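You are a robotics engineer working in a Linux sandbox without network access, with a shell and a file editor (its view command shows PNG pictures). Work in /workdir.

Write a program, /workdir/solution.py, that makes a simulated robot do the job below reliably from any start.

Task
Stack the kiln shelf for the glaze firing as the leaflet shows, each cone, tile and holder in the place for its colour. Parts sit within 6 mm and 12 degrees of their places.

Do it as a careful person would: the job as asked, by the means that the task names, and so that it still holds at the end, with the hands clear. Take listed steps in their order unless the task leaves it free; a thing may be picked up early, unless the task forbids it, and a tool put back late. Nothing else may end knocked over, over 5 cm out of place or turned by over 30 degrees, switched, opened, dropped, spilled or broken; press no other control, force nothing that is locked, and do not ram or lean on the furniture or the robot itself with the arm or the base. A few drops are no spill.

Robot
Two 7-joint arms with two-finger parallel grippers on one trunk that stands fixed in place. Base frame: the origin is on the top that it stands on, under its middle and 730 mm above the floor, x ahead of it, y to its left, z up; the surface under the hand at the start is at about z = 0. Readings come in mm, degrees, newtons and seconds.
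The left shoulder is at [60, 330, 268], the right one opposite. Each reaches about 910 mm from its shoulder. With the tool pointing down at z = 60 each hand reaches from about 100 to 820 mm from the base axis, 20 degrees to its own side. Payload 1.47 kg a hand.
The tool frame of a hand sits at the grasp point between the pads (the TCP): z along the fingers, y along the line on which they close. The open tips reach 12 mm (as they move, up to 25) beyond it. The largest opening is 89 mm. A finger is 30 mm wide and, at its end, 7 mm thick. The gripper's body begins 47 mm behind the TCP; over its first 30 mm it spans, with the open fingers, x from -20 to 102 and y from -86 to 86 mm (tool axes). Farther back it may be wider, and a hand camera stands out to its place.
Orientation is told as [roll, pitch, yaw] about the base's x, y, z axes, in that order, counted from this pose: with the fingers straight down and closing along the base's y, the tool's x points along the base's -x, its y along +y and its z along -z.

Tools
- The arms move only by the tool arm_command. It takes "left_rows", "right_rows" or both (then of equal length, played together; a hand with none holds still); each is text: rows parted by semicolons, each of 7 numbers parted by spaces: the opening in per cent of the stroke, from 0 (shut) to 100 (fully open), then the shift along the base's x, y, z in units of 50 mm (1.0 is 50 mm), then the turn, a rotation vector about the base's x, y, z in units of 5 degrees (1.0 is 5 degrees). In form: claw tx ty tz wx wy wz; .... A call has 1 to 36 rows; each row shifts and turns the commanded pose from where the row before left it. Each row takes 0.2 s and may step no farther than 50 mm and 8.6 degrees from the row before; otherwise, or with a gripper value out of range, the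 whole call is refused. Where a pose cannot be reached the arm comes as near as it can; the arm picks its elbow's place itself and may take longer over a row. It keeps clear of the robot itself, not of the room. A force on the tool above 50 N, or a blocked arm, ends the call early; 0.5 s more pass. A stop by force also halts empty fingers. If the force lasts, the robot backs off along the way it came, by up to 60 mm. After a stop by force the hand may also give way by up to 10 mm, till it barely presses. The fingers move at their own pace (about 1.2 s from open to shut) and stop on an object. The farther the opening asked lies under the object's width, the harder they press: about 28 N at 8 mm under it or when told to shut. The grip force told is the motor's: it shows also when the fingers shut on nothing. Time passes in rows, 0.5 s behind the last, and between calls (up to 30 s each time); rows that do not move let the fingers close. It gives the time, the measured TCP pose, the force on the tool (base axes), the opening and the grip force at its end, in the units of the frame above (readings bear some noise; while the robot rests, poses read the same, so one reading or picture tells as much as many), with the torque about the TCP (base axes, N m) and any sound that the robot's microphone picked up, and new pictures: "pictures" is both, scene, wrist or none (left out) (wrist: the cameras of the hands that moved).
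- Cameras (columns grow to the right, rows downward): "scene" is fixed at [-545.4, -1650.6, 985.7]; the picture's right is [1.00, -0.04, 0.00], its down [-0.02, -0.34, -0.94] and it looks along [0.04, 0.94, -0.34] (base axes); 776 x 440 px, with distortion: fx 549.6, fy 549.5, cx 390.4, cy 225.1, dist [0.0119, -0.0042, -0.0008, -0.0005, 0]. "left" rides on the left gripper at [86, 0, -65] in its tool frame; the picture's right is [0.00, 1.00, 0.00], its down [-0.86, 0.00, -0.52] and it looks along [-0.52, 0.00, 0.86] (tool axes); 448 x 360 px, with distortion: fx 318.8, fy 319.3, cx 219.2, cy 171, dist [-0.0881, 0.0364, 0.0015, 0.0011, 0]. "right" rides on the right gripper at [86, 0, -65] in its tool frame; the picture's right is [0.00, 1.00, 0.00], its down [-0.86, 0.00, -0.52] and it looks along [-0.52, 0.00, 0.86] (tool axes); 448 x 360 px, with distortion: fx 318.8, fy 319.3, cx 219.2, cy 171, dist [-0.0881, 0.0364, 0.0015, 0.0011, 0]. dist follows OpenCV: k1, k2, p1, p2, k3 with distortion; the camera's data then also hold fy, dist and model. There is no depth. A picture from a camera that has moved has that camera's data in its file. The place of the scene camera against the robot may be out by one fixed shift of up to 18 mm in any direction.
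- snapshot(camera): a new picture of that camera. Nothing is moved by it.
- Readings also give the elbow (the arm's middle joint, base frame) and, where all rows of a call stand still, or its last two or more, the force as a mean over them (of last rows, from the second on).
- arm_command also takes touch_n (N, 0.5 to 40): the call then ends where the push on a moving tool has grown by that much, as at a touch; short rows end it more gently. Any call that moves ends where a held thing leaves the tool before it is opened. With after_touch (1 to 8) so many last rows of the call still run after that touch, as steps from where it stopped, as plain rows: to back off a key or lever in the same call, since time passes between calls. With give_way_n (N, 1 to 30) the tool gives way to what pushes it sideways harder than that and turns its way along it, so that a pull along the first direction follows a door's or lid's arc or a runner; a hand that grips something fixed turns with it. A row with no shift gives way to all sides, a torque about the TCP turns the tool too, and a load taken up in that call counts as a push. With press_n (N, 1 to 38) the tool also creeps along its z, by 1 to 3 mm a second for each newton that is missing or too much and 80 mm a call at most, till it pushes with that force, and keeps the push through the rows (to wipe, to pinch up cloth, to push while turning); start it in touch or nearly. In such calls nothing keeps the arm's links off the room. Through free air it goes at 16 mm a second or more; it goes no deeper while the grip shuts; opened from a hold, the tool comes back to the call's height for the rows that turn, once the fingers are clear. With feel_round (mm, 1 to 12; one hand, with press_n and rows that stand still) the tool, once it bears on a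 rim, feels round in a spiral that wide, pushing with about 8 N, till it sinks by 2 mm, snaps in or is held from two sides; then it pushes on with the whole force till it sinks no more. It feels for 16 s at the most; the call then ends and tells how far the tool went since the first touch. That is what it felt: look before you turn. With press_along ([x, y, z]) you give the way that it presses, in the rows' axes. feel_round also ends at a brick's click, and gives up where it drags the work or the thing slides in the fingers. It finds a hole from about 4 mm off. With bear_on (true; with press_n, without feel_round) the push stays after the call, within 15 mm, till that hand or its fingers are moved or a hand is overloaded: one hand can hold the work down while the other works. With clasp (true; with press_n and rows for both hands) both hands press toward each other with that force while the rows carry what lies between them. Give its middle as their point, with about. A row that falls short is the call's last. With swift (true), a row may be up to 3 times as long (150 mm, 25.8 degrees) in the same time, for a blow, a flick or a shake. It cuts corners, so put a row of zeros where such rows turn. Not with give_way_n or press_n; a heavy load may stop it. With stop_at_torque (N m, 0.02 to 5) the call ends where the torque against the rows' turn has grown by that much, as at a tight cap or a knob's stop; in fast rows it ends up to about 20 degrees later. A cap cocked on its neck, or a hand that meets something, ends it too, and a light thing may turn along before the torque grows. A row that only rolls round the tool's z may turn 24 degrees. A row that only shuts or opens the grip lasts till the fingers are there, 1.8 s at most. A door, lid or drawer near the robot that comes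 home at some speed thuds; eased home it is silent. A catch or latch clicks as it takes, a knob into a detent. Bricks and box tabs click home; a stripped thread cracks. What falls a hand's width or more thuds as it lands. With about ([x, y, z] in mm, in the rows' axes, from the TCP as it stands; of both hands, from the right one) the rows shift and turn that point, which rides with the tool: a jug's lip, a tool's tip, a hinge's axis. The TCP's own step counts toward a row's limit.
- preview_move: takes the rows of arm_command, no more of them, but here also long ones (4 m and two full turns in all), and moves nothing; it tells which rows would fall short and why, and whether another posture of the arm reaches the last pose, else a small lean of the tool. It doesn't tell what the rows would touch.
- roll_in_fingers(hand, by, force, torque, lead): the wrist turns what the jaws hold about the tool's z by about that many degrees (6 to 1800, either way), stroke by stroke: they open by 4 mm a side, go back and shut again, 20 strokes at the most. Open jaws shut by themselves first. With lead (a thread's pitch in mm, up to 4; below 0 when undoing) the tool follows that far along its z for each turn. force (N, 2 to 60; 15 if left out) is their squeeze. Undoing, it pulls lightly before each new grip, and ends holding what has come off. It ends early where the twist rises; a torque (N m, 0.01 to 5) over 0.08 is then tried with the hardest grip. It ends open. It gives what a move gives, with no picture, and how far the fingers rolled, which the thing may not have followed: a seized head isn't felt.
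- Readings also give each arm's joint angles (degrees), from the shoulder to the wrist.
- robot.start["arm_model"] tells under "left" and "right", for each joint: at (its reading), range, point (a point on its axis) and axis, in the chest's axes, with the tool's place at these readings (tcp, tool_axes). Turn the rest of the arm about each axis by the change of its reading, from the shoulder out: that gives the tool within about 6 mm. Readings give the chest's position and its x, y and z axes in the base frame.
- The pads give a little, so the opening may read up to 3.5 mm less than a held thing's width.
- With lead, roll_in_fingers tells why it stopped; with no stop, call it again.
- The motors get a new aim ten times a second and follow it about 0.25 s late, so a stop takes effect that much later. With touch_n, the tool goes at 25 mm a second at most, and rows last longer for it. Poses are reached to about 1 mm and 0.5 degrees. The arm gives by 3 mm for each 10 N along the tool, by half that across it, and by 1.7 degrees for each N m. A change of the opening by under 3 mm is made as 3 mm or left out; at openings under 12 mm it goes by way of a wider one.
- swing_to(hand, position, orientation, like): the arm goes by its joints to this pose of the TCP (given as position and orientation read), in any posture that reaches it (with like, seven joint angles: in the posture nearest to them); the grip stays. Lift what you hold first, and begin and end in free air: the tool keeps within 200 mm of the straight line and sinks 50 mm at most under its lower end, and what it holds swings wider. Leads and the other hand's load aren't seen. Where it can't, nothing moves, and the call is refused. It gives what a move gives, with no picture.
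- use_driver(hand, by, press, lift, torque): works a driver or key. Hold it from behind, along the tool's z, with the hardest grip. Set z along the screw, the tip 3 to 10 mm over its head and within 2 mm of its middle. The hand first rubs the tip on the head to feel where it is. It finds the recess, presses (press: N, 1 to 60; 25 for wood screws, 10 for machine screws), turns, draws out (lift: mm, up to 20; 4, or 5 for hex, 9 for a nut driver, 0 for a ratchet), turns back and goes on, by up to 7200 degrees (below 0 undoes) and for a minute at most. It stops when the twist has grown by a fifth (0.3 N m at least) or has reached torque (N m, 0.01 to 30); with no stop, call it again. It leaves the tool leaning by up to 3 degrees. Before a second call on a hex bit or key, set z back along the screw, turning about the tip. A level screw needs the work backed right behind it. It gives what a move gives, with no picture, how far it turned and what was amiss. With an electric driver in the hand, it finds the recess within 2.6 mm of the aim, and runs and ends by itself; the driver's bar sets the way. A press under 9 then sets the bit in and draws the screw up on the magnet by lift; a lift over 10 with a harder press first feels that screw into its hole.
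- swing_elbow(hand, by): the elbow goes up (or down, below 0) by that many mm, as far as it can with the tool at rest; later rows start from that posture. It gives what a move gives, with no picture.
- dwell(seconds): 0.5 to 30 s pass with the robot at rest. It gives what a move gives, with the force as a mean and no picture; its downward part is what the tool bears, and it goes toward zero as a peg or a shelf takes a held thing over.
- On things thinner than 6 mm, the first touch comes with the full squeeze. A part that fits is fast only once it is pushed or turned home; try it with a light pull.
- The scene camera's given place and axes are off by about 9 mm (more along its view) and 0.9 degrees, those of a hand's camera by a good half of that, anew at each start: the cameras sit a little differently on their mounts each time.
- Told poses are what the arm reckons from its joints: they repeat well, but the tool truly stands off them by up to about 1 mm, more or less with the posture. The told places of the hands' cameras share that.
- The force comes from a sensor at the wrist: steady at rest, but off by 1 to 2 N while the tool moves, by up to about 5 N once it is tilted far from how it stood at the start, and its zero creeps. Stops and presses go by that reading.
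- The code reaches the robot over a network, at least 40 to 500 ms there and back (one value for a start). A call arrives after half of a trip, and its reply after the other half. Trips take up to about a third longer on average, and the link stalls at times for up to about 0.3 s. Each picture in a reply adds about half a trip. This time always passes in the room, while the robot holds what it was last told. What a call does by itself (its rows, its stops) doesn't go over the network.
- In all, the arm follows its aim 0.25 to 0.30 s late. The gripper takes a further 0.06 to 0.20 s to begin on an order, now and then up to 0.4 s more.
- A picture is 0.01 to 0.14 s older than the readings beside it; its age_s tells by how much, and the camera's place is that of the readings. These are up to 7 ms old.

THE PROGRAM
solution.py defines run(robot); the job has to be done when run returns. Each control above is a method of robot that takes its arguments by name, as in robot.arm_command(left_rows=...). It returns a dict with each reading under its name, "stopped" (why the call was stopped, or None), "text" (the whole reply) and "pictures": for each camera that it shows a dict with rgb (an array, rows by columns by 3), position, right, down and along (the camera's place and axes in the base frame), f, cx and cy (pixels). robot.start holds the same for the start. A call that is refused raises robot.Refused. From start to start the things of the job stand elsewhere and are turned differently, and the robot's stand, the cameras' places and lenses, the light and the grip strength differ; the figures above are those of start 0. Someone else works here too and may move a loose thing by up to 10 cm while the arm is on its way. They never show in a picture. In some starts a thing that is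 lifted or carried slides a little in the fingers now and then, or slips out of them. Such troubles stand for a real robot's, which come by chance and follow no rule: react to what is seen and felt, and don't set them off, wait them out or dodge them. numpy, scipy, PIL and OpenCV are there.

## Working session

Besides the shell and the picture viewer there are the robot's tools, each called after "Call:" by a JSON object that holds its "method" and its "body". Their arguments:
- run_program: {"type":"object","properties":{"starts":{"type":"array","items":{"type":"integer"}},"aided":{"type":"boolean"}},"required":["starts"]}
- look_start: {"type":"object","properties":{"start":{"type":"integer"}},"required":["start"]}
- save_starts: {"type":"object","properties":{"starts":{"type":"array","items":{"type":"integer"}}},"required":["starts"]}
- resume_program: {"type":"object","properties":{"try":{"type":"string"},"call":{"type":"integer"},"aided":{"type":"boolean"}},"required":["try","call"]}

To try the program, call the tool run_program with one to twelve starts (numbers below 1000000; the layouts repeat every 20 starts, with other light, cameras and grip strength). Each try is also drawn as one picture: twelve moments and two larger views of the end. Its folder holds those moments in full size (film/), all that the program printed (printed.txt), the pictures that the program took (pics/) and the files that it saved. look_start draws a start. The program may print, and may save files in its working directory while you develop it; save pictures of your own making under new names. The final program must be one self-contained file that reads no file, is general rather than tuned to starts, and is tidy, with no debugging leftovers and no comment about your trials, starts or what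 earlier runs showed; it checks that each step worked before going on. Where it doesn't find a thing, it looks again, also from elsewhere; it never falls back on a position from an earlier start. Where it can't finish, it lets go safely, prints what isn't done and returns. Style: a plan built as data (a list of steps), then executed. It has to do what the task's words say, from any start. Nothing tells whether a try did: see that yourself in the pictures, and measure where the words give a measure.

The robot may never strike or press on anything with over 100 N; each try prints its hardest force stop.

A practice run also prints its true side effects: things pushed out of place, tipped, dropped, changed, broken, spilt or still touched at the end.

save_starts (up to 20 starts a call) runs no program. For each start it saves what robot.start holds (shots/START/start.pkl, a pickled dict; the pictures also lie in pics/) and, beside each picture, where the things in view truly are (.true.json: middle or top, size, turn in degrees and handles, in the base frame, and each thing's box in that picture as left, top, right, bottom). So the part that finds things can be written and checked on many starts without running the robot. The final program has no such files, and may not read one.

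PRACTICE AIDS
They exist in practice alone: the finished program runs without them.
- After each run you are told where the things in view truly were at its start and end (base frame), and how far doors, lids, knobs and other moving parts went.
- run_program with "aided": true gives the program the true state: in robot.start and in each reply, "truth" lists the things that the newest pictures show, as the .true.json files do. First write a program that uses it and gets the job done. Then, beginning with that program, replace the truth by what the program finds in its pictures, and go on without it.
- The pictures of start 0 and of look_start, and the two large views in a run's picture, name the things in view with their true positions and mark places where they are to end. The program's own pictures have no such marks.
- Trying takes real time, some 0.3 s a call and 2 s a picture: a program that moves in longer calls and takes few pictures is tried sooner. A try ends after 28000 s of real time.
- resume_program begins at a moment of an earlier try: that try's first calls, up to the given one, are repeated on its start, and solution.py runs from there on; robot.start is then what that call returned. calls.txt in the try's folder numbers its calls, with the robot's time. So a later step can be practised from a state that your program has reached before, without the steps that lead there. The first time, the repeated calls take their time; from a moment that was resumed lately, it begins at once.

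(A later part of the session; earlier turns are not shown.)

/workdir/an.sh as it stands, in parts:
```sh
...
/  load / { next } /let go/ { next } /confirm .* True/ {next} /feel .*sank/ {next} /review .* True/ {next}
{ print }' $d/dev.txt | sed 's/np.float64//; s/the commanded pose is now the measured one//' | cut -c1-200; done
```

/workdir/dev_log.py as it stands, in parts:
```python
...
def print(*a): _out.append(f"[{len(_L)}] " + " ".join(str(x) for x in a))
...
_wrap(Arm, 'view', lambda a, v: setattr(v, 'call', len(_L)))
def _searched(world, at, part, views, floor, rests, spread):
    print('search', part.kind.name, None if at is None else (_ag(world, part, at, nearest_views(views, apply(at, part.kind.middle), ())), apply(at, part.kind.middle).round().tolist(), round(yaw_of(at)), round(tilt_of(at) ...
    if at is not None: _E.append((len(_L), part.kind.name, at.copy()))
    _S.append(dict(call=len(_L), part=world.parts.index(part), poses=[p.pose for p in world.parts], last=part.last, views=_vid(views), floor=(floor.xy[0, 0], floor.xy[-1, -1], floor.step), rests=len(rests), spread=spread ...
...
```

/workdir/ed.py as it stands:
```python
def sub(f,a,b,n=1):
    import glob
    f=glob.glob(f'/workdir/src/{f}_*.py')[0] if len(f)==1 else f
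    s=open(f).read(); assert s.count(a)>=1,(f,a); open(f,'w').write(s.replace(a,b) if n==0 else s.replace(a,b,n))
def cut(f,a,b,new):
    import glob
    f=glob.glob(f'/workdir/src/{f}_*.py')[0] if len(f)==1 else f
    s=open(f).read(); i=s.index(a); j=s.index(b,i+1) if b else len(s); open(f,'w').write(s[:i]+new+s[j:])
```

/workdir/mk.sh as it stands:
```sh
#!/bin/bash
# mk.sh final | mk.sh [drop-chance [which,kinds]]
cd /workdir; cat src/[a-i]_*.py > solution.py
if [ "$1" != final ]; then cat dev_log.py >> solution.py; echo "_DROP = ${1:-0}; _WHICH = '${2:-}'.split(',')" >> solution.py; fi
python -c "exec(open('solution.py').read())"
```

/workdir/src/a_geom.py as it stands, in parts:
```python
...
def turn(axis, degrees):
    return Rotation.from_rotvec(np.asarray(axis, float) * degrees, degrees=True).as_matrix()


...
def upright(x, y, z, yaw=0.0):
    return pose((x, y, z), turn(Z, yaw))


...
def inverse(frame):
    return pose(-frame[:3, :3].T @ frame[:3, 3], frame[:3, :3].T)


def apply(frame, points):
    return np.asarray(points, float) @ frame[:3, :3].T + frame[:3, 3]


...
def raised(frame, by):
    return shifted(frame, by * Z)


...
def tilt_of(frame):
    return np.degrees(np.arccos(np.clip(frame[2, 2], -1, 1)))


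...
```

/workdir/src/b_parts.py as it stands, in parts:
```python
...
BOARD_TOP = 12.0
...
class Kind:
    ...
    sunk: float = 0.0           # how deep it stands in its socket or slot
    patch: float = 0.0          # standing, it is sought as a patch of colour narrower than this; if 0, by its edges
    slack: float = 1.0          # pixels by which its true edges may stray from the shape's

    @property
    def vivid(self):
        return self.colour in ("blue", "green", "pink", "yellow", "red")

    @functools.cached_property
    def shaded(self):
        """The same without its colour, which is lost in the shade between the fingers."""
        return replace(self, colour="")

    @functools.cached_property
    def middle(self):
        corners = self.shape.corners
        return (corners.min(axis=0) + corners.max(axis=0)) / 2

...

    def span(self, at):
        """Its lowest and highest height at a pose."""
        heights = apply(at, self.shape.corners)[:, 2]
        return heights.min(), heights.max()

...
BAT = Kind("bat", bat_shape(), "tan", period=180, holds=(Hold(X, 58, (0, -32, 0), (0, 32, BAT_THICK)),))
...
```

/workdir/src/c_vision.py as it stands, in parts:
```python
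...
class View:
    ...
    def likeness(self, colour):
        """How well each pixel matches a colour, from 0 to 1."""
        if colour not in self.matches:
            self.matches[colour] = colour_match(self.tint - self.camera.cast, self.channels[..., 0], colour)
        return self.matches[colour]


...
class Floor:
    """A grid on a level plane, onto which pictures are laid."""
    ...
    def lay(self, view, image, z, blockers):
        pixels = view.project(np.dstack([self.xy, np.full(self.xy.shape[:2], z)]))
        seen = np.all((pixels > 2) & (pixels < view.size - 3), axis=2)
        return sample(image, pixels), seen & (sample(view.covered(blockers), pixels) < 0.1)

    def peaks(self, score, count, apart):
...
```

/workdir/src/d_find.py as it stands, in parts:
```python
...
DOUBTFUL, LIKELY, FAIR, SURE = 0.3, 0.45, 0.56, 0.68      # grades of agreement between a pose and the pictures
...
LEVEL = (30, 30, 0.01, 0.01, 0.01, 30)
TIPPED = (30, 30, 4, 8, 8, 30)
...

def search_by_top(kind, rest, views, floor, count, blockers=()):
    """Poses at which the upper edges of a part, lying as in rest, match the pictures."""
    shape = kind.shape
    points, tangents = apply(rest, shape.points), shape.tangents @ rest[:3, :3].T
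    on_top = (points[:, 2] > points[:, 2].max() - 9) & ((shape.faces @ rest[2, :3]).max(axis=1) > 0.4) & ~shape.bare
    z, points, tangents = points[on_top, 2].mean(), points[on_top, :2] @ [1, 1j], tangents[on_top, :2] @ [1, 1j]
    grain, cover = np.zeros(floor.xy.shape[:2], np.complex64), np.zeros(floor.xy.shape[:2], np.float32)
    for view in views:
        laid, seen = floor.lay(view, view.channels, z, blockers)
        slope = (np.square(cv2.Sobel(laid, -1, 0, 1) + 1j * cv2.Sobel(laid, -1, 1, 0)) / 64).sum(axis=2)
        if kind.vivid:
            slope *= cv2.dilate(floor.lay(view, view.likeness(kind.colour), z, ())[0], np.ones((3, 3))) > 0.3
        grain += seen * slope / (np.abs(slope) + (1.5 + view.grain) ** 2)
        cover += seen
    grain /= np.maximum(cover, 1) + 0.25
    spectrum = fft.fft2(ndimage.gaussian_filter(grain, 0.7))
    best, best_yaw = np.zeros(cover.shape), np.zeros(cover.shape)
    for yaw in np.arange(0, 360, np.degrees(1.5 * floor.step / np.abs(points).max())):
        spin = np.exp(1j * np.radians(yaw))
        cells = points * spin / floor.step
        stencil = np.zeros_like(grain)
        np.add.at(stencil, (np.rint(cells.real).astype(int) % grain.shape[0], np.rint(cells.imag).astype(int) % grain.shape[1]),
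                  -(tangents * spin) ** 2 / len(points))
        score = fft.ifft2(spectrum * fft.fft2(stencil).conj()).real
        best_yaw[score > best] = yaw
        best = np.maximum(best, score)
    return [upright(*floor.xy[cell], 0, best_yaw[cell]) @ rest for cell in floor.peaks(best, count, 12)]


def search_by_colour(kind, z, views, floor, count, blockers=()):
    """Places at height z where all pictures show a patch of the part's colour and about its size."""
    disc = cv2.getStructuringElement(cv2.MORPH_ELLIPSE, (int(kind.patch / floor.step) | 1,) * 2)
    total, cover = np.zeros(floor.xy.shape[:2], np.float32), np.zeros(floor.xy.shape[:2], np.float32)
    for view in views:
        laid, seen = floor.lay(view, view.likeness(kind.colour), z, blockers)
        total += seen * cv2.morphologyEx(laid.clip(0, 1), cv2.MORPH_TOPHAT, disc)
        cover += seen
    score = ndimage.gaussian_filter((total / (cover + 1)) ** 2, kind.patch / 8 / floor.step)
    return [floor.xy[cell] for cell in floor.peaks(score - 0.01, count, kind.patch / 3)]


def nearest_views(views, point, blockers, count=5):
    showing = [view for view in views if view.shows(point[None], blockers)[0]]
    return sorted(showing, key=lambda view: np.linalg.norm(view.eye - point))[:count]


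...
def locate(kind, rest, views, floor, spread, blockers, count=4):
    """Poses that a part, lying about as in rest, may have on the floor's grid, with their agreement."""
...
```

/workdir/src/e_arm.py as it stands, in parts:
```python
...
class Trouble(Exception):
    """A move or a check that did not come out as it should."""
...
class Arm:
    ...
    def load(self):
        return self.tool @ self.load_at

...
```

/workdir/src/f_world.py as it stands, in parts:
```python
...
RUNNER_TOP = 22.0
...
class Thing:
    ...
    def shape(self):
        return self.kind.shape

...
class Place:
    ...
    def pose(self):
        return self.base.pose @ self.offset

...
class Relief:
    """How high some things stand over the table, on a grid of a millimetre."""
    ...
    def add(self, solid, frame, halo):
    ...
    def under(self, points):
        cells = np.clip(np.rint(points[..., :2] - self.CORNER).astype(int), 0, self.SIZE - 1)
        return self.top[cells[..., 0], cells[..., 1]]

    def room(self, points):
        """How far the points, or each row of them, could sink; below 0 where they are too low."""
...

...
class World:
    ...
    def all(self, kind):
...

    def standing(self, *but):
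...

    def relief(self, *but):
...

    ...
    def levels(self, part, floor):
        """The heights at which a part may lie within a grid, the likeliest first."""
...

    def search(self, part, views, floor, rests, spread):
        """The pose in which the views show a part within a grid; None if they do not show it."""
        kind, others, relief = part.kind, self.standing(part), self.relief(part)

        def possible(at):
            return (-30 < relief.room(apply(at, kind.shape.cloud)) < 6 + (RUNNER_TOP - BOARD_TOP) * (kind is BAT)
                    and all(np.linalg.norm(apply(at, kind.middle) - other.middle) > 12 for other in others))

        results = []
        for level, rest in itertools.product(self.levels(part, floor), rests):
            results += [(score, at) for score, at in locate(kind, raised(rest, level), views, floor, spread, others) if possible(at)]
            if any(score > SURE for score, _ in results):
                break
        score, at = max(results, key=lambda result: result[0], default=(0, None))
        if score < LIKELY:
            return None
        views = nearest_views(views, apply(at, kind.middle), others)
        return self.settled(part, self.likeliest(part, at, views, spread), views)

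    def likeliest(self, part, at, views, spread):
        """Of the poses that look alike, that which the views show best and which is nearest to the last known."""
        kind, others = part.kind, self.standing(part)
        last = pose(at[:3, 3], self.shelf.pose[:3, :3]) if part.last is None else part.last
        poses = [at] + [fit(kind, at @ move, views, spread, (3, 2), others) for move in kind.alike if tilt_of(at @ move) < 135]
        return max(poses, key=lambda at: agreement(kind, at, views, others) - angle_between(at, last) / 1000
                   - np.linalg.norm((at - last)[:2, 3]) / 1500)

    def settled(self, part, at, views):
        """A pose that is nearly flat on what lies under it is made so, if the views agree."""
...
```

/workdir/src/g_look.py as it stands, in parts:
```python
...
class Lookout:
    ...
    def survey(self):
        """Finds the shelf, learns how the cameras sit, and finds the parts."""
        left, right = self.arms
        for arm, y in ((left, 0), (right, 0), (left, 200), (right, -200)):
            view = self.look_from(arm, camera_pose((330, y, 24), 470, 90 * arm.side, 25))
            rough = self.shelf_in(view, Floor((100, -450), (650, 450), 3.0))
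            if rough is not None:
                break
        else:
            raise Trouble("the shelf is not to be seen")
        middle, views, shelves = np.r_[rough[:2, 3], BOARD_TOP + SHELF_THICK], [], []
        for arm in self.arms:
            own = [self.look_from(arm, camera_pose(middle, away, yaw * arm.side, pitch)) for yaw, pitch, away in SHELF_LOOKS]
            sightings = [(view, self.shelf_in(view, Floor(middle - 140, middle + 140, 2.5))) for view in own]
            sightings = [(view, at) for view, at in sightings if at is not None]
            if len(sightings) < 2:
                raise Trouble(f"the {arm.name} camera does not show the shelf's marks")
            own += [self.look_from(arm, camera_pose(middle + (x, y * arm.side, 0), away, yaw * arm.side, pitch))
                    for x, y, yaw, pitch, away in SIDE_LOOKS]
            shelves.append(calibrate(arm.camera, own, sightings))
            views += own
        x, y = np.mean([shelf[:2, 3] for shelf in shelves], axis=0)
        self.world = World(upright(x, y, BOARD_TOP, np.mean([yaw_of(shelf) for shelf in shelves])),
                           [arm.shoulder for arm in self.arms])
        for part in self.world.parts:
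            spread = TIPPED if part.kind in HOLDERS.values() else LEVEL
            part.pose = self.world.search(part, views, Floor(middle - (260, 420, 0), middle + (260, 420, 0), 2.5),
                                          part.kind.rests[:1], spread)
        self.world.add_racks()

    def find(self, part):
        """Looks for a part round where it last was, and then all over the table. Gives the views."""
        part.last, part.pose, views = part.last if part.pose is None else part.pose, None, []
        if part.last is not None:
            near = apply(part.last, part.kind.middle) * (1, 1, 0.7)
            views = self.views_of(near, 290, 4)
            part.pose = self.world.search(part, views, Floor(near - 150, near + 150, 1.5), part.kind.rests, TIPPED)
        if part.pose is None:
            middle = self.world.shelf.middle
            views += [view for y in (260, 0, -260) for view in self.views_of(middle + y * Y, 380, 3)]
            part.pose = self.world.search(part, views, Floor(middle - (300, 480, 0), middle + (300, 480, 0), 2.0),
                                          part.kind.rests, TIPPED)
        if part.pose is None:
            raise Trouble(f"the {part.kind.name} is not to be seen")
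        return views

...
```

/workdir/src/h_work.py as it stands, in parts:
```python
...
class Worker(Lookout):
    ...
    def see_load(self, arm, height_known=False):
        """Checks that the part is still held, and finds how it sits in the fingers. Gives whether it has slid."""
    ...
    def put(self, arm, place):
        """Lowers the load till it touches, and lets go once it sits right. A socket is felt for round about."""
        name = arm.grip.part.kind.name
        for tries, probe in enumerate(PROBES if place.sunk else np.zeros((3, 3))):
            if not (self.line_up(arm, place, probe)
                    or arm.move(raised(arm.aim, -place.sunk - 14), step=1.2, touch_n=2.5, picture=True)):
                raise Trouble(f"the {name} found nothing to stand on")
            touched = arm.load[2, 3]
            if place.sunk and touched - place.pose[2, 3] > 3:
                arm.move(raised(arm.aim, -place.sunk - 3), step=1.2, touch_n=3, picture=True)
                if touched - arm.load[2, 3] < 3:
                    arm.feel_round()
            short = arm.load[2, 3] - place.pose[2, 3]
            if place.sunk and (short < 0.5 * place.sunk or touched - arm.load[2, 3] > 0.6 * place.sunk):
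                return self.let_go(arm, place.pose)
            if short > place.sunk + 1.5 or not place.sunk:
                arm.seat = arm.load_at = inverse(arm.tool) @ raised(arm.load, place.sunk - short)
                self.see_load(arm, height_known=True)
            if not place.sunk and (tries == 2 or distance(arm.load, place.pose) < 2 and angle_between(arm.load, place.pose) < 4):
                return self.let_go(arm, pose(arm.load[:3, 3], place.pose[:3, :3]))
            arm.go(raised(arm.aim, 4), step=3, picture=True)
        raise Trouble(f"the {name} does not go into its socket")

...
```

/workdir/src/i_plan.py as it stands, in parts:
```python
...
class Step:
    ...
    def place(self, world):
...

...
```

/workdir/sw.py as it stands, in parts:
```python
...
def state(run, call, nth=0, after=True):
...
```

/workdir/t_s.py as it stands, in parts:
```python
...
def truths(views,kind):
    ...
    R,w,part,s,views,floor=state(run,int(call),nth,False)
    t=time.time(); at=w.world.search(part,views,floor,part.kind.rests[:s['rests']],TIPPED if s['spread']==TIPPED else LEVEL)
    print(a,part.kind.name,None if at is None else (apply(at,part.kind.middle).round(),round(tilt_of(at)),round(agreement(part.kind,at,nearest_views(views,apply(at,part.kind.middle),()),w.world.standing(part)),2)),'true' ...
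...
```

View /workdir/pics/a.png

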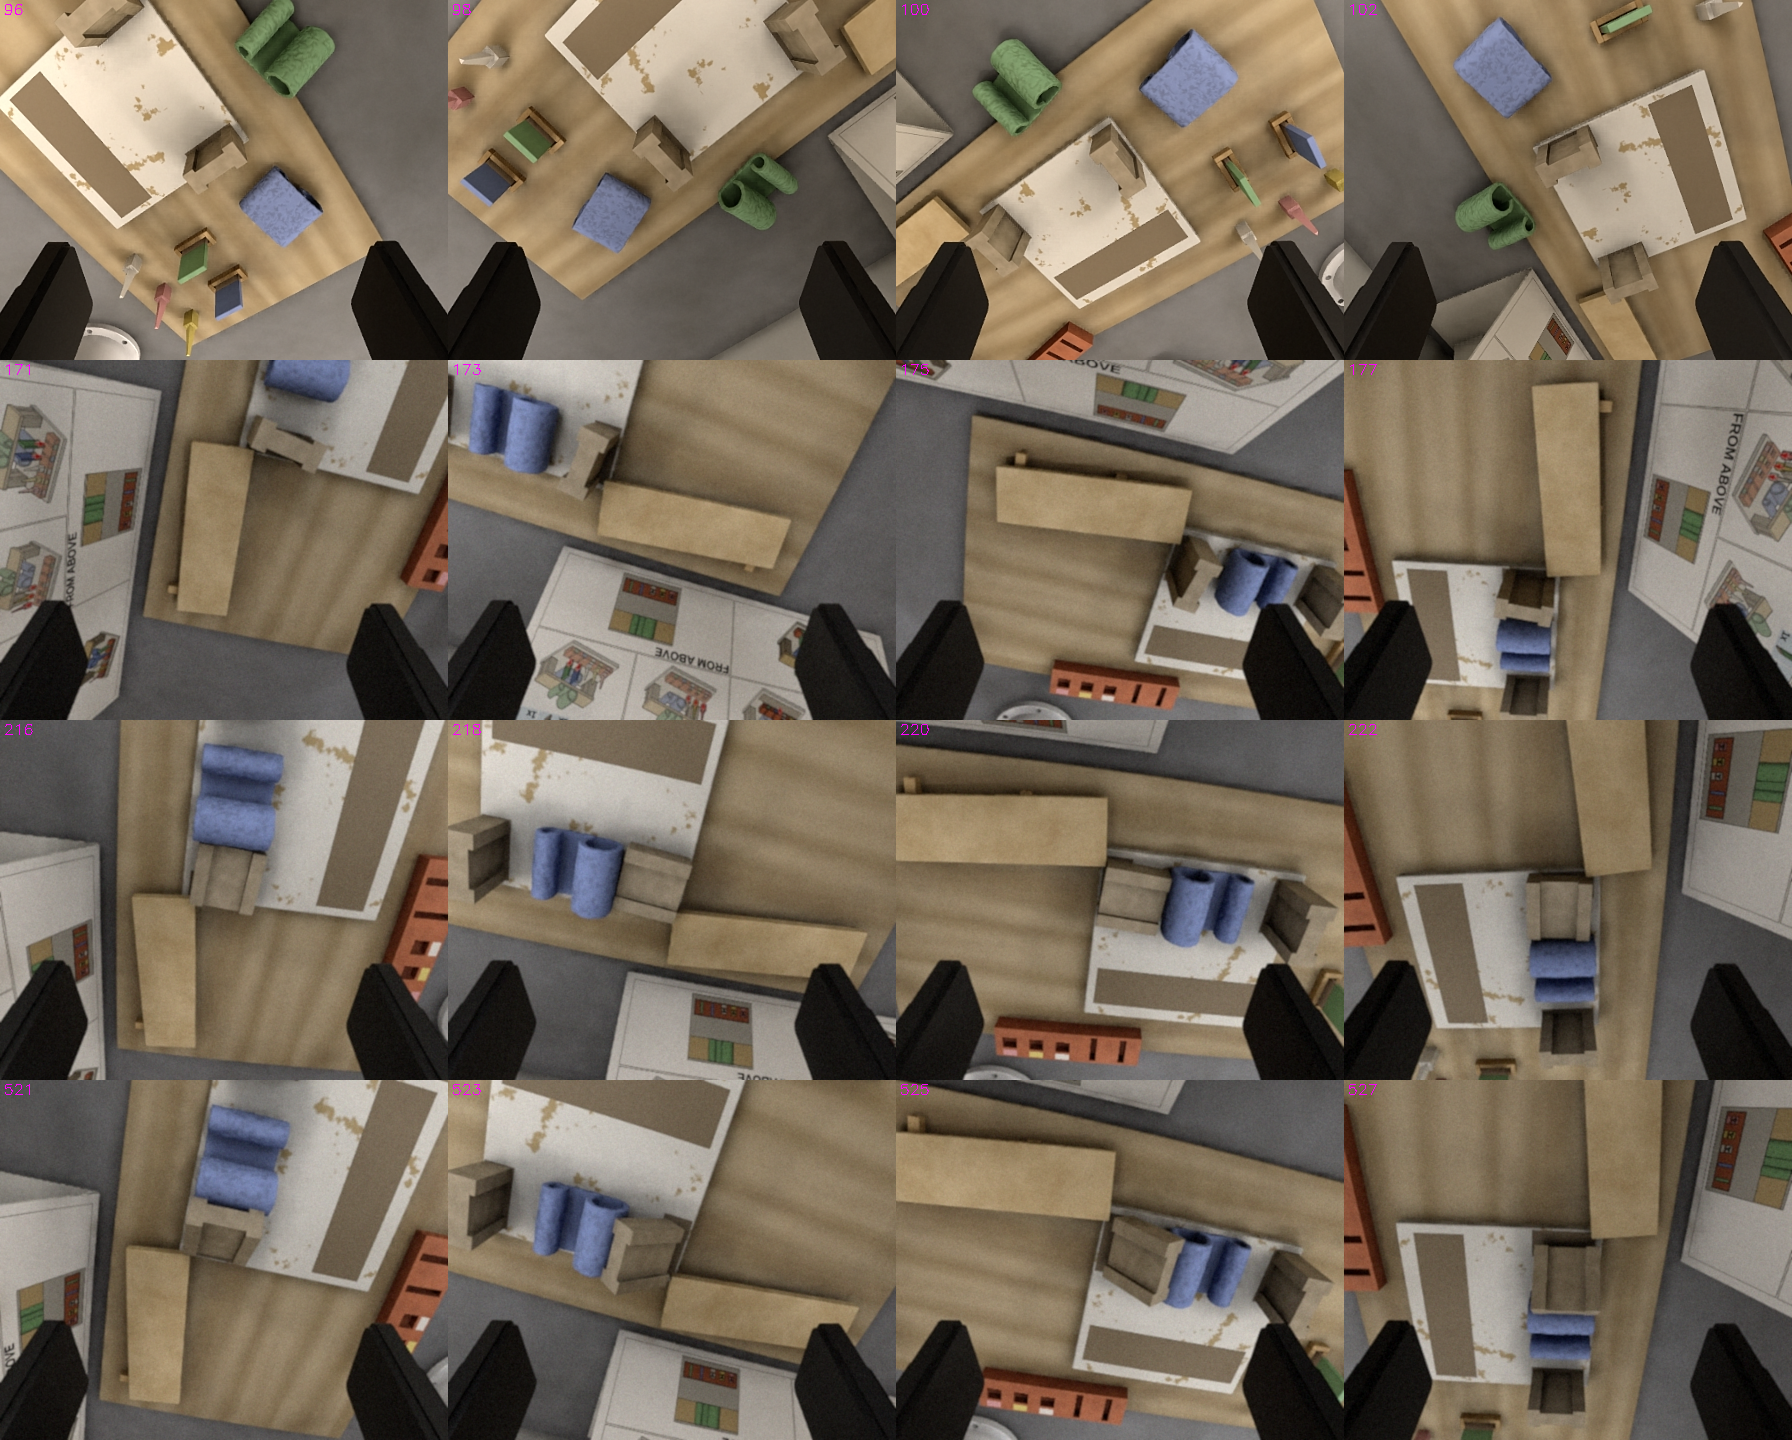

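```bash
cd /workdir && cat > t_dbg.py <<'E'
from sw import *
from t_s import truths
for a in sys.argv[1:]:
    run,call=a.split(':')[:2]
    R,w,part,s,views,floor=state(run,int(call),0,False); kind=part.kind; others=w.world.standing(part); relief=w.world.relief(part)
    print(a,kind.name,truths(views,kind),'floor',floor.xy[0,0],floor.xy[-1,-1],'levels',w.world.levels(part,floor))
    for level,(ri,rest) in itertools.product(w.world.levels(part,floor),enumerate(kind.rests)):
        t=time.time(); res=locate(kind,raised(rest,level),views,floor,TIPPED,others)
        res=sorted(res,key=lambda r:-r[0])[:2]
        print('  ',level,ri,[(round(float(sc),2),apply(at,kind.middle).round().astype(int).tolist(),round(tilt_of(at)),round(float(relief.room(apply(at,kind.shape.cloud))))) for sc,at in res],round(time.time()-t,1))
E
python t_dbg.py 022_start4:177 022_start4:222 022_start4:527 022_start2:102 019_start5:61 2>&1 | cut -c1-220
```

```text
022_start4:177 bat [([454.0, 313.0, 28.0], -84.0, 1)] floor [300.64 135.94] [599.14 434.44] levels [22.0, 12.0, np.float32(24.0)]
   22.0 0 [(0.76, [455, 312, 27], 1, -56), (0.76, [455, 312, 27], 1, -56)] 0.4
   12.0 0 [(0.76, [455, 312, 27], 1, -56), (0.76, [455, 312, 27], 1, -56)] 0.4
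   24.0 0 [(0.76, [455, 312, 27], 1, -56), (0.76, [455, 312, 27], 1, -56)] 0.4
022_start4:222 prop [([410.0, 189.0, 36.0], 90.0, 90), ([413.0, 44.0, 52.0], -90.0, 0)] floor [263.83  53.9 ] [562.33 352.4 ] levels [12.0, np.float32(24.0), np.float32(0.0)]
   12.0 0 [(0.28, [437, 187, 39], 1, -45), (0.27, [507, 275, 41], 2, -9)] 0.4
   12.0 1 [(0.79, [411, 188, 36], 90, -30), (0.78, [411, 188, 36], 90, -30)] 0.5
   12.0 2 [(0.26, [505, 256, 40], 85, -8), (0.26, [507, 296, 38], 90, -12)] 0.4
   24.0 0 [(0.25, [416, 185, 49], 2, -36), (0.23, [500, 271, 50], 3, 0)] 0.4
   24.0 1 [(0.79, [411, 188, 36], 90, -30), (0.79, [411, 188, 36], 90, -30)] 0.3
   24.0 2 [(0.27, [503, 273, 51], 88, 1), (0.17, [519, 299, 47], 89, 6)] 0.4
   0.0 0 [(0.41, [435, 184, 21], 6, -65), (0.38, [434, 184, 20], 16, -63)] 0.6
   0.0 1 [(0.34, [293, 183, 16], 89, -24), (0.34, [293, 183, 16], 89, -24)] 0.6
   0.0 2 [(0.38, [410, 189, 25], 91, -54), (0.34, [410, 186, 25], 83, -51)] 0.5
022_start4:527 prop [([416.0, 183.0, 51.0], -89.0, 132), ([413.0, 44.0, 52.0], -90.0, 0)] floor [263.87  54.17] [562.37 352.67] levels [12.0, np.float32(24.0), np.float32(0.0)]
   12.0 0 [(0.24, [506, 296, 38], 2, -11), (0.24, [508, 274, 42], 3, -8)] 0.5
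   12.0 1 [(0.28, [506, 287, 24], 89, -14), (0.27, [465, 234, 27], 85, -13)] 0.4
   12.0 2 [(0.32, [505, 277, 42], 82, -9), (0.32, [505, 275, 41], 84, -8)] 0.6
   24.0 0 [(0.22, [502, 269, 49], 2, 0), (0.17, [286, 81, 55], 2, 3)] 0.3
   24.0 1 [(0.25, [503, 283, 37], 87, 3), (0.25, [531, 289, 30], 88, -32)] 0.4
   24.0 2 [(0.2, [286, 105, 51], 91, -2), (0.19, [287, 88, 52], 91, -2)] 0.3
   0.0 0 [(0.27, [396, 190, 27], 5, -57), (0.17, [551, 287, 28], 4, -65)] 0.4
   0.0 1 [(0.29, [290, 183, 14], 90, -28), (0.27, [306, 183, 14], 91, -25)] 0.4
   0.0 2 [(0.19, [526, 300, 28], 91, -23), (0.19, [547, 301, 29], 92, -51)] 0.4
022_start2:102 blue holder [([434.0, -254.0, 26.0], 104.0, 162)] floor [ 268.39 -306.63] [566.89  -8.13] levels [12.0, np.float32(24.0), np.float32(0.0)]
   12.0 0 [(0.72, [434, -252, 33], 0, 1), (0.72, [434, -252, 33], 0, 1)] 1.1
   12.0 1 [(0.58, [440, -252, 20], 121, -36), (0.53, [441, -258, 27], 114, -30)] 3.8
   12.0 2 [(0.49, [426, -259, 24], 61, -27), (0.48, [433, -233, 58], 47, 3)] 3.7
   12.0 3 [(0.88, [434, -253, 26], 163, 0), (0.88, [434, -253, 26], 163, 0)] 0.9
   24.0 0 [(0.73, [434, -252, 33], 0, 1), (0.73, [434, -252, 33], 0, 1)] 1.0
   24.0 1 [(0.52, [432, -255, 20], 68, -30), (0.51, [429, -253, 17], 76, -29)] 3.6
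   24.0 2 [(0.54, [438, -254, 16], 103, -34), (0.48, [440, -256, 32], 101, -17)] 3.4
   24.0 3 [(0.88, [434, -253, 26], 164, 0), (0.88, [434, -253, 26], 163, 0)] 0.9
   0.0 0 [(0.73, [434, -252, 33], 0, 1), (0.73, [434, -252, 33], 0, 1)] 1.0
   0.0 1 [(0.54, [435, -253, 26], 56, -25), (0.53, [430, -253, 19], 75, -29)] 3.5
   0.0 2 [(0.5, [437, -257, 30], 105, -27), (0.48, [432, -258, 20], 87, -30)] 3.7
   0.0 3 [(0.88, [434, -253, 26], 164, 0), (0.88, [434, -253, 26], 163, 0)] 1.0
019_start5:61 prop [([362.0, 73.0, 42.0], 87.0, 27), ([363.0, -108.0, 52.0], -90.0, 0)] floor [213.45 -94.8 ] [511.95 203.7 ] levels [12.0, np.float32(24.0), np.float32(32.0), np.float32(0.0)]
   12.0 0 [(0.48, [361, 64, 41], 9, -13), (0.46, [361, 67, 40], 16, -14)] 0.8
   12.0 1 [(0.35, [479, 148, 29], 89, -35), (0.34, [480, 137, 29], 90, -34)] 0.7
   12.0 2 [(0.36, [452, 130, 39], 91, -19), (0.36, [456, 129, 35], 89, -24)] 0.8
   24.0 0 [(0.29, [450, 185, 51], 10, -13), (0.25, [446, 123, 55], 2, -6)] 0.4
   24.0 1 [(0.42, [213, 133, 34], 89, -12), (0.36, [215, 132, 38], 91, -4)] 0.7
   24.0 2 [(0.35, [507, 138, 48], 93, -47), (0.32, [507, 136, 49], 85, -48)] 0.5
   32.0 0 [(0.27, [442, 121, 60], 2, 0), (0.21, [237, 144, 62], 5, 5)] 0.4
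   32.0 1 [(0.35, [495, 138, 42], 93, -41), (0.33, [495, 137, 42], 90, -39)] 0.6
   32.0 2 [(0.31, [440, 120, 59], 88, -2), (0.25, [440, 118, 63], 81, -1)] 0.6
   0.0 0 [(0.49, [361, 67, 41], 16, -13), (0.45, [361, 65, 37], 7, -16)] 0.7
   0.0 1 [(0.32, [506, 151, 21], 80, -77), (0.31, [503, 151, 18], 90, -76)] 0.7
   0.0 2 [(0.32, [451, 183, 23], 85, -38), (0.31, [449, 183, 32], 95, -29)] 0.4
```

```bash
cd /workdir && python - <<'E'
from ed import *
cut('d','def search_by_top(','def search_by_colour(','''def edge_grain(kind, views, floor, z, blockers):
    """Which way edges at height z run in all the pictures, and how clearly: a complex number for each cell."""
    grain, cover = np.zeros(floor.xy.shape[:2], np.complex64), np.zeros(floor.xy.shape[:2], np.float32)
    for view in views:
        laid, seen = floor.lay(view, view.channels, z, blockers)
        slope = (np.square(cv2.Sobel(laid, -1, 0, 1) + 1j * cv2.Sobel(laid, -1, 1, 0)) / 64).sum(axis=2)
        if kind.vivid:
            slope *= cv2.dilate(floor.lay(view, view.likeness(kind.colour), z, ())[0], np.ones((3, 3))) > 0.3
        grain += seen * slope / (np.abs(slope) + (1.5 + view.grain) ** 2)
        cover += seen
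    return ndimage.gaussian_filter(grain / (np.maximum(cover, 1) + 0.25), 0.7)


def search_by_top(kind, rest, views, floor, count, blockers=()):
    """Poses at which the edges of a part's upper faces, lying as in rest, match the pictures; layer by layer."""
    shape = kind.shape
    on_top = ((shape.faces @ rest[2, :3]).max(axis=1) > 0.4) & ~shape.bare
    points, tangents = apply(rest, shape.points[on_top]), shape.tangents[on_top] @ rest[:2, :3].T @ [1, 1j]
    heights, points = points[:, 2], points[:, :2] @ [1, 1j]
    depths = (heights.max() - heights) // 9
    layers = [(depths == depth, fft.fft2(edge_grain(kind, views, floor, heights[depths == depth].mean(), blockers)))
              for depth in np.unique(depths)]
    best, best_yaw = np.zeros(floor.xy.shape[:2]), np.zeros(floor.xy.shape[:2])
    for yaw in np.arange(0, 360, np.degrees(1.5 * floor.step / np.abs(points).max())):
        spin, spectrum = np.exp(1j * np.radians(yaw)), 0
        cells = points * spin / floor.step
        rows, columns = np.rint([cells.real, cells.imag]).astype(int) % np.array(best.shape)[:, None]
        for layer, grain in layers:
            stencil = np.zeros_like(grain)
            np.add.at(stencil, (rows[layer], columns[layer]), -(tangents[layer] * spin) ** 2 / len(points))
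            spectrum += grain * fft.fft2(stencil).conj()
        score = fft.ifft2(spectrum).real
        best_yaw[score > best] = yaw
        best = np.maximum(best, score)
    return [upright(*floor.xy[cell], 0, best_yaw[cell]) @ rest for cell in floor.peaks(best, count, 12)]


''')
cut('b','''    @functools.cached_property
    def rests(self):''','    def span(self','''    def on_floor(self, rotation):
        at = pose(rotation=rotation) @ pose(-self.middle)
        return raised(at, -self.span(at)[0])

    @functools.cached_property
    def rests(self):
        """Its poses on a level floor with its middle over the origin, the standing one first."""
        return [self.on_floor(Rotation.align_vectors([Z], [up])[0].as_matrix()) for up in (Z, *self.sides)]

    @functools.cached_property
    def leanings(self):
        """Such poses in which it leans on something."""
        steps = (1, 2, 3) if self.period == 180 or len(self.alike) == 3 else (1, -1, 2, -2, 3, -3)
        return [self.on_floor(turn(axis, step * min(23, 1000 / np.ptp(self.shape.corners @ np.cross(axis, Z)) * 2)))
                for step in steps for axis in (X, Y)]

''')
cut('f','    def search(self, part','    def likeliest(','''    def bears(self, part, at):
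        """Whether a part at this pose would rest on something, and stick in nothing."""
        cloud = apply(at, part.shape.cloud)
        below = [Thing(thing.kind, thing.pose, -1.0) for thing in self.fixtures + self.standing(part)
                 if thing.kind.span(thing.pose)[0] < cloud[:, 2].mean()]
        room = cloud[:, 2] - Relief(below).under(cloud)
        return (room.min() < 6 + (RUNNER_TOP - BOARD_TOP) * (part.kind is BAT) and np.mean(room < -4 - part.kind.sunk) < 0.2
                and all(np.linalg.norm(apply(at, part.kind.middle) - other.middle) > 12 for other in self.standing(part)))

    def search(self, part, views, floor, spread, *groups):
        """The pose in which the views show a part within a grid, lying about as in one of some groups of rests; or None."""
        kind, others, results = part.kind, self.standing(part), []
        for rests, level in itertools.product(groups, self.levels(part, floor)):
            results += [(score, at) for rest in rests for score, at in locate(kind, raised(rest, level), views, floor, spread, others)
                        if score > LIKELY and self.bears(part, at)]
            if any(score > SURE for score, _ in results):
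                break
        if not results:
            return None
        _, at = max(results, key=lambda result: result[0])
        views = nearest_views(views, apply(at, kind.middle), others)
        return self.settled(part, self.likeliest(part, at, views, spread), views)

''')
sub('g','''Floor(middle - (260, 420, 0), middle + (260, 420, 0), 2.5),
                                          part.kind.rests[:1], spread)''','''Floor(middle - (260, 420, 0), middle + (260, 420, 0), 2.5),
                                          spread, part.kind.rests[:1])''')
sub('g',"Floor(near - 150, near + 150, 1.5), part.kind.rests, TIPPED)","Floor(near - 150, near + 150, 1.5),\n                                          TIPPED, part.kind.rests, part.kind.leanings)")
sub('g',"""2.0),
                                          part.kind.rests, TIPPED)""","""2.0),
                                          TIPPED, part.kind.rests)""")
cut('h',"            if short > place.sunk + 1.5 or not place.sunk:","            if not place.sunk and (tries == 2",'''            if short > place.sunk + 1.5 or not place.sunk:
                self.see_load(arm)
                if abs(arm.load[2, 3] - place.pose[2, 3] - place.sunk) > 6:
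                    raise Trouble(f"the {name} touches at the wrong height")
                arm.seat = arm.load_at = inverse(arm.tool) @ raised(arm.load, place.pose[2, 3] + place.sunk - arm.load[2, 3])
                self.see_load(arm, height_known=True)
''')
sub('/workdir/dev_log.py',"def _searched(world, at, part, views, floor, rests, spread):","def _searched(world, at, part, views, floor, spread, rests, *more):")
sub('/workdir/t_s.py',"w.world.search(part,views,floor,part.kind.rests[:s['rests']],TIPPED if s['spread']==TIPPED else LEVEL)","w.world.search(part,views,floor,TIPPED if s['spread']==TIPPED else LEVEL,part.kind.rests[:s['rests']],*([part.kind.leanings] if s['floor'][2]==1.5 else []))")
E
python t_s.py 0 022_start4:177 022_start4:222 022_start4:527 022_start2:102 019_start5:61 019_start5:90 022_start4:584 022_start4:100 022_start2:147 022_start2:261 022_start2:345 024_start1017:285 024_start1013:317 | sed 's/np.float64//' | cut -c1-200
```

```text
022_start4:177 bat (array([455., 312.,  27.]), 0, (0.74)) true [([454.0, 313.0, 28.0], -84.0, 1)] 1
022_start4:222 prop (array([411., 188.,  36.]), 90, (0.78)) true [([410.0, 189.0, 36.0], 90.0, 90), ([413.0, 44.0, 52.0], -90.0, 0)] 2
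022_start4:527 prop (array([417., 182.,  51.]), 47, (0.83)) true [([416.0, 183.0, 51.0], -89.0, 132), ([413.0, 44.0, 52.0], -90.0, 0)] 9
022_start2:102 blue holder (array([ 434., -253.,   26.]), 162, (0.88)) true [([434.0, -254.0, 26.0], 104.0, 162)] 10
019_start5:61 prop (array([361.,  73.,  41.]), 26, (0.87)) true [([362.0, 73.0, 42.0], 87.0, 27), ([363.0, -108.0, 52.0], -90.0, 0)] 12
019_start5:90 prop (array([361.,  72.,  42.]), 26, (0.87)) true [([362.0, 73.0, 42.0], 87.0, 27), ([363.0, -108.0, 52.0], -90.0, 0)] 13
022_start4:584 prop (array([417., 183.,  51.]), 133, (0.8)) true [([416.0, 183.0, 51.0], -89.0, 132), ([413.0, 44.0, 52.0], -90.0, 0)] 9
022_start4:100 blue holder (array([390., 150.,  38.]), 162, (0.82)) true [([389.0, 151.0, 38.0], 104.0, 162)] 11
022_start2:147 bat (array([424., 165.,  24.]), 5, (0.85)) true [([425.0, 165.0, 25.0], -124.0, 5)] 1
022_start2:261 setter (array([174.,  -5.,  16.]), 14, (0.91)) true [([175.0, -5.0, 17.0], -84.0, 15)] 1
022_start2:345 pink cone (array([ 278., -238.,   19.]), 90, (0.74)) true [([278.0, -238.0, 20.0], -86.0, 90)] 3
024_start1017:285 white cone (array([189.,  -0.,  16.]), 72, (0.79)) true [([189.0, 0.0, 17.0], 119.0, 73)] 3
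024_start1013:317 blue tile (array([ 250., -140.,   15.]), 90, (0.7)) true [([251.0, -140.0, 15.0], -146.0, 90)] 3
```

```bash
cd /workdir && python - <<'E'
from ed import *
sub('b',"step * min(23, 1000 / np.ptp(self.shape.corners @ np.cross(axis, Z)) * 2)","step * min(23, 2000 / np.ptp(self.shape.corners @ np.cross(axis, Z)))")
E
./mk.sh 0.8 prop,holder,bat,setter
```

```text
(no output)
```

Call:
{"method": "run_program", "body": {"starts": [1018,1019,1022,1024], "aided": true}}

```text
start 1018: the program ran to its end; ended at 953 s after 365 calls; force stops 0; side effects: none; picture: runs/025_start1018/film.png
truly, at the start (base frame, mm): kiln prop middle [374.0, 204.0, 40.0], turned -73.0 degrees; kiln prop middle [370.0, 311.0, 40.0], turned -93.0 degrees; narrow kiln bat middle [463.0, 240.0, 27.0], turned -90.0 degrees; test setter middle [200.0, 161.0, 21.0], turned -92.0 degrees; pale blue glaze tile middle [318.0, -215.0, 42.0], turned -90.0 degrees; unfired blue phone holder middle [418.0, -194.0, 32.0], turned 92.0 degrees; pale green glaze tile middle [318.0, -145.0, 42.0], turned -90.0 degrees; unfired green phone holder middle [407.0, -311.0, 28.0], turned 88.0 degrees; marked kiln shelf middle [353.0, 25.0, 18.0], turned -90.0 degrees; kiln load ware board middle [353.0, 25.0, 11.0], turned -90.0 degrees; glaze load leaflet middle [628.0, 295.0, 133.0], turned -90.0 degrees
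truly, at the end (base frame, mm): kiln prop middle [413.0, -56.0, 52.0], turned -90.0 degrees; kiln prop middle [414.0, 105.0, 52.0], turned 90.0 degrees; narrow kiln bat middle [413.0, 25.0, 84.0], turned -90.0 degrees; test setter middle [298.0, 25.0, 33.0], turned -90.0 degrees; pink witness cone middle [298.0, 93.0, 66.0], turned -90.0 degrees; yellow witness cone middle [299.0, 61.0, 66.0], turned -90.0 degrees; white witness cone middle [299.0, 30.0, 66.0], turned -90.0 degrees; pale blue glaze tile middle [299.0, -5.0, 61.0], turned -90.0 degrees; unfired blue phone holder middle [414.0, 27.0, 44.0], turned -90.0 degrees; pale green glaze tile middle [299.0, -39.0, 61.0], turned -90.0 degrees; unfired green phone holder middle [414.0, 25.0, 109.0], turned -90.0 degrees; stout former middle [428.0, -649.0, 21.0], turned -90.0 degrees; former rest middle [428.0, -670.0, 6.0], turned -90.0 degrees; black tray middle [238.0, -725.0, 15.0], turned -90.0 degrees; glaze load leaflet middle [628.0, 295.0, 133.0], turned -90.0 degrees
[365] The shelf is stacked.
[365] cpu 61 calls 365 troubles 5

start 1019: the program ran to its end; ended at 5696 s after 2233 calls; force stops 0; side effects: none; picture: runs/025_start1019/film.png
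truly, at the start (base frame, mm): kiln prop middle [308.0, 170.0, 40.0], turned -90.0 degrees; kiln prop middle [325.0, 301.0, 40.0], turned -56.0 degrees; narrow kiln bat middle [413.0, 240.0, 27.0], turned -90.0 degrees; test setter middle [161.0, 208.0, 21.0], turned 27.0 degrees; pink witness cone middle [188.0, -180.0, 45.0], turned -90.0 degrees; white witness cone middle [188.0, -120.0, 45.0], turned -90.0 degrees; unfired blue phone holder middle [388.0, -192.0, 32.0], turned 81.0 degrees; pale green glaze tile middle [268.0, -145.0, 42.0], turned -90.0 degrees; unfired green phone holder middle [287.0, -279.0, 32.0], turned 16.0 degrees; marked kiln shelf middle [303.0, 25.0, 18.0], turned -90.0 degrees; kiln load ware board middle [303.0, 25.0, 11.0], turned -90.0 degrees; glaze load leaflet middle [578.0, 295.0, 133.0], turned -90.0 degrees
truly, at the end (base frame, mm): kiln prop middle [363.0, -55.0, 52.0], turned -90.0 degrees; kiln prop middle [434.0, 143.0, 40.0], turned -90.0 degrees; narrow kiln bat middle [374.0, 223.0, 22.0], turned -152.0 degrees; test setter middle [161.0, 208.0, 21.0], turned 27.0 degrees; pink witness cone middle [188.0, -180.0, 45.0], turned -90.0 degrees; yellow witness cone middle [188.0, -240.0, 45.0], turned -90.0 degrees; white witness cone middle [188.0, -120.0, 45.0], turned -90.0 degrees; pale blue glaze tile middle [268.0, -215.0, 42.0], turned -90.0 degrees; unfired blue phone holder middle [363.0, 26.0, 44.0], turned -90.0 degrees; pale green glaze tile middle [268.0, -145.0, 42.0], turned -90.0 degrees; unfired green phone holder middle [287.0, -279.0, 32.0], turned 16.0 degrees; stout former middle [378.0, -649.0, 21.0], turned -90.0 degrees; glaze load leaflet middle [578.0, 295.0, 133.0], turned -90.0 degrees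; former rest middle [378.0, -670.0, 6.0], turned -90.0 degrees; black tray middle [188.0, -725.0, 15.0], turned -90.0 degrees
[2233] Not done: stand the green tile in its slot
[2233] cpu 747 calls 2233 troubles 5

start 1022: the program ran to its end; ended at 1016 s after 383 calls; force stops 0; side effects: none; picture: runs/025_start1022/film.png
truly, at the start (base frame, mm): kiln prop middle [378.0, 195.0, 40.0], turned -139.0 degrees; kiln prop middle [386.0, 80.0, 40.0], turned -174.0 degrees; narrow kiln bat middle [463.0, 140.0, 27.0], turned -90.0 degrees; test setter middle [197.0, 132.0, 21.0], turned -76.0 degrees; pink witness cone middle [238.0, -280.0, 45.0], turned -90.0 degrees; yellow witness cone middle [238.0, -340.0, 45.0], turned -90.0 degrees; white witness cone middle [238.0, -220.0, 45.0], turned -90.0 degrees; pale blue glaze tile middle [318.0, -315.0, 42.0], turned -90.0 degrees; unfired blue phone holder middle [492.0, -259.0, 32.0], turned -103.0 degrees; pale green glaze tile middle [318.0, -245.0, 42.0], turned -90.0 degrees; unfired green phone holder middle [526.0, -112.0, 29.0], turned 100.0 degrees; marked kiln shelf middle [353.0, -75.0, 18.0], turned -90.0 degrees; kiln load ware board middle [353.0, -75.0, 11.0], turned -90.0 degrees; glaze load leaflet middle [628.0, 195.0, 133.0], turned -90.0 degrees
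truly, at the end (base frame, mm): kiln prop middle [413.0, 5.0, 52.0], turned -90.0 degrees; kiln prop middle [412.0, -154.0, 52.0], turned -90.0 degrees; narrow kiln bat middle [412.0, -75.0, 84.0], turned 90.0 degrees; test setter middle [298.0, -75.0, 33.0], turned -90.0 degrees; pink witness cone middle [297.0, -7.0, 66.0], turned -90.0 degrees; yellow witness cone middle [298.0, -38.0, 66.0], turned -90.0 degrees; white witness cone middle [298.0, -70.0, 66.0], turned -90.0 degrees; pale blue glaze tile middle [299.0, -105.0, 61.0], turned -90.0 degrees; unfired blue phone holder middle [414.0, -75.0, 44.0], turned -90.0 degrees; pale green glaze tile middle [299.0, -139.0, 61.0], turned -90.0 degrees; unfired green phone holder middle [413.0, -74.0, 109.0], turned -90.0 degrees; stout former middle [428.0, -749.0, 21.0], turned -90.0 degrees
[383] The shelf is stacked.
[383] cpu 88 calls 383 troubles 5

start 1024: the program ran to its end; ended at 915 s after 338 calls; force stops 0; side effects: none; picture: runs/025_start1024/film.png
truly, at the start (base frame, mm): kiln prop middle [347.0, 397.0, 40.0], turned 163.0 degrees; kiln prop middle [361.0, 272.0, 40.0], turned -144.0 degrees; narrow kiln bat middle [463.0, 340.0, 27.0], turned -90.0 degrees; test setter middle [207.0, 234.0, 21.0], turned -88.0 degrees; pink witness cone middle [238.0, -80.0, 45.0], turned -90.0 degrees; yellow witness cone middle [238.0, -140.0, 45.0], turned -90.0 degrees; white witness cone middle [238.0, -20.0, 45.0], turned -90.0 degrees; pale blue glaze tile middle [318.0, -115.0, 42.0], turned -90.0 degrees; unfired blue phone holder middle [428.0, -36.0, 32.0], turned -90.0 degrees; pale green glaze tile middle [318.0, -45.0, 42.0], turned -90.0 degrees; unfired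 green phone holder middle [395.0, -147.0, 32.0], turned 111.0 degrees; marked kiln shelf middle [353.0, 125.0, 18.0], turned -90.0 degrees; kiln load ware board middle [353.0, 125.0, 11.0], turned -90.0 degrees; glaze load leaflet middle [628.0, 395.0, 133.0], turned -90.0 degrees
truly, at the end (base frame, mm): kiln prop middle [413.0, 205.0, 52.0], turned -90.0 degrees; kiln prop middle [414.0, 46.0, 52.0], turned 90.0 degrees; narrow kiln bat middle [413.0, 127.0, 84.0], turned 90.0 degrees; test setter middle [298.0, 123.0, 33.0], turned -90.0 degrees; pink witness cone middle [297.0, 191.0, 66.0], turned -90.0 degrees; yellow witness cone middle [298.0, 160.0, 66.0], turned -89.0 degrees; white witness cone middle [298.0, 129.0, 66.0], turned -90.0 degrees; pale blue glaze tile middle [299.0, 94.0, 61.0], turned -89.0 degrees; unfired blue phone holder middle [414.0, 126.0, 44.0], turned -90.0 degrees; pale green glaze tile middle [298.0, 59.0, 61.0], turned 91.0 degrees; unfired green phone holder middle [413.0, 125.0, 109.0], turned -90.0 degrees; stout former middle [428.0, -549.0, 21.0], turned -90.0 degrees; former rest middle [428.0, -570.0, 6.0], turned -90.0 degrees; black tray middle [238.0, -625.0, 15.0], turned -90.0 degrees; glaze load leaflet middle [628.0, 395.0, 133.0], turned -90.0 degrees
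[338] The shelf is stacked.
[338] cpu 71 calls 338 troubles 4
```

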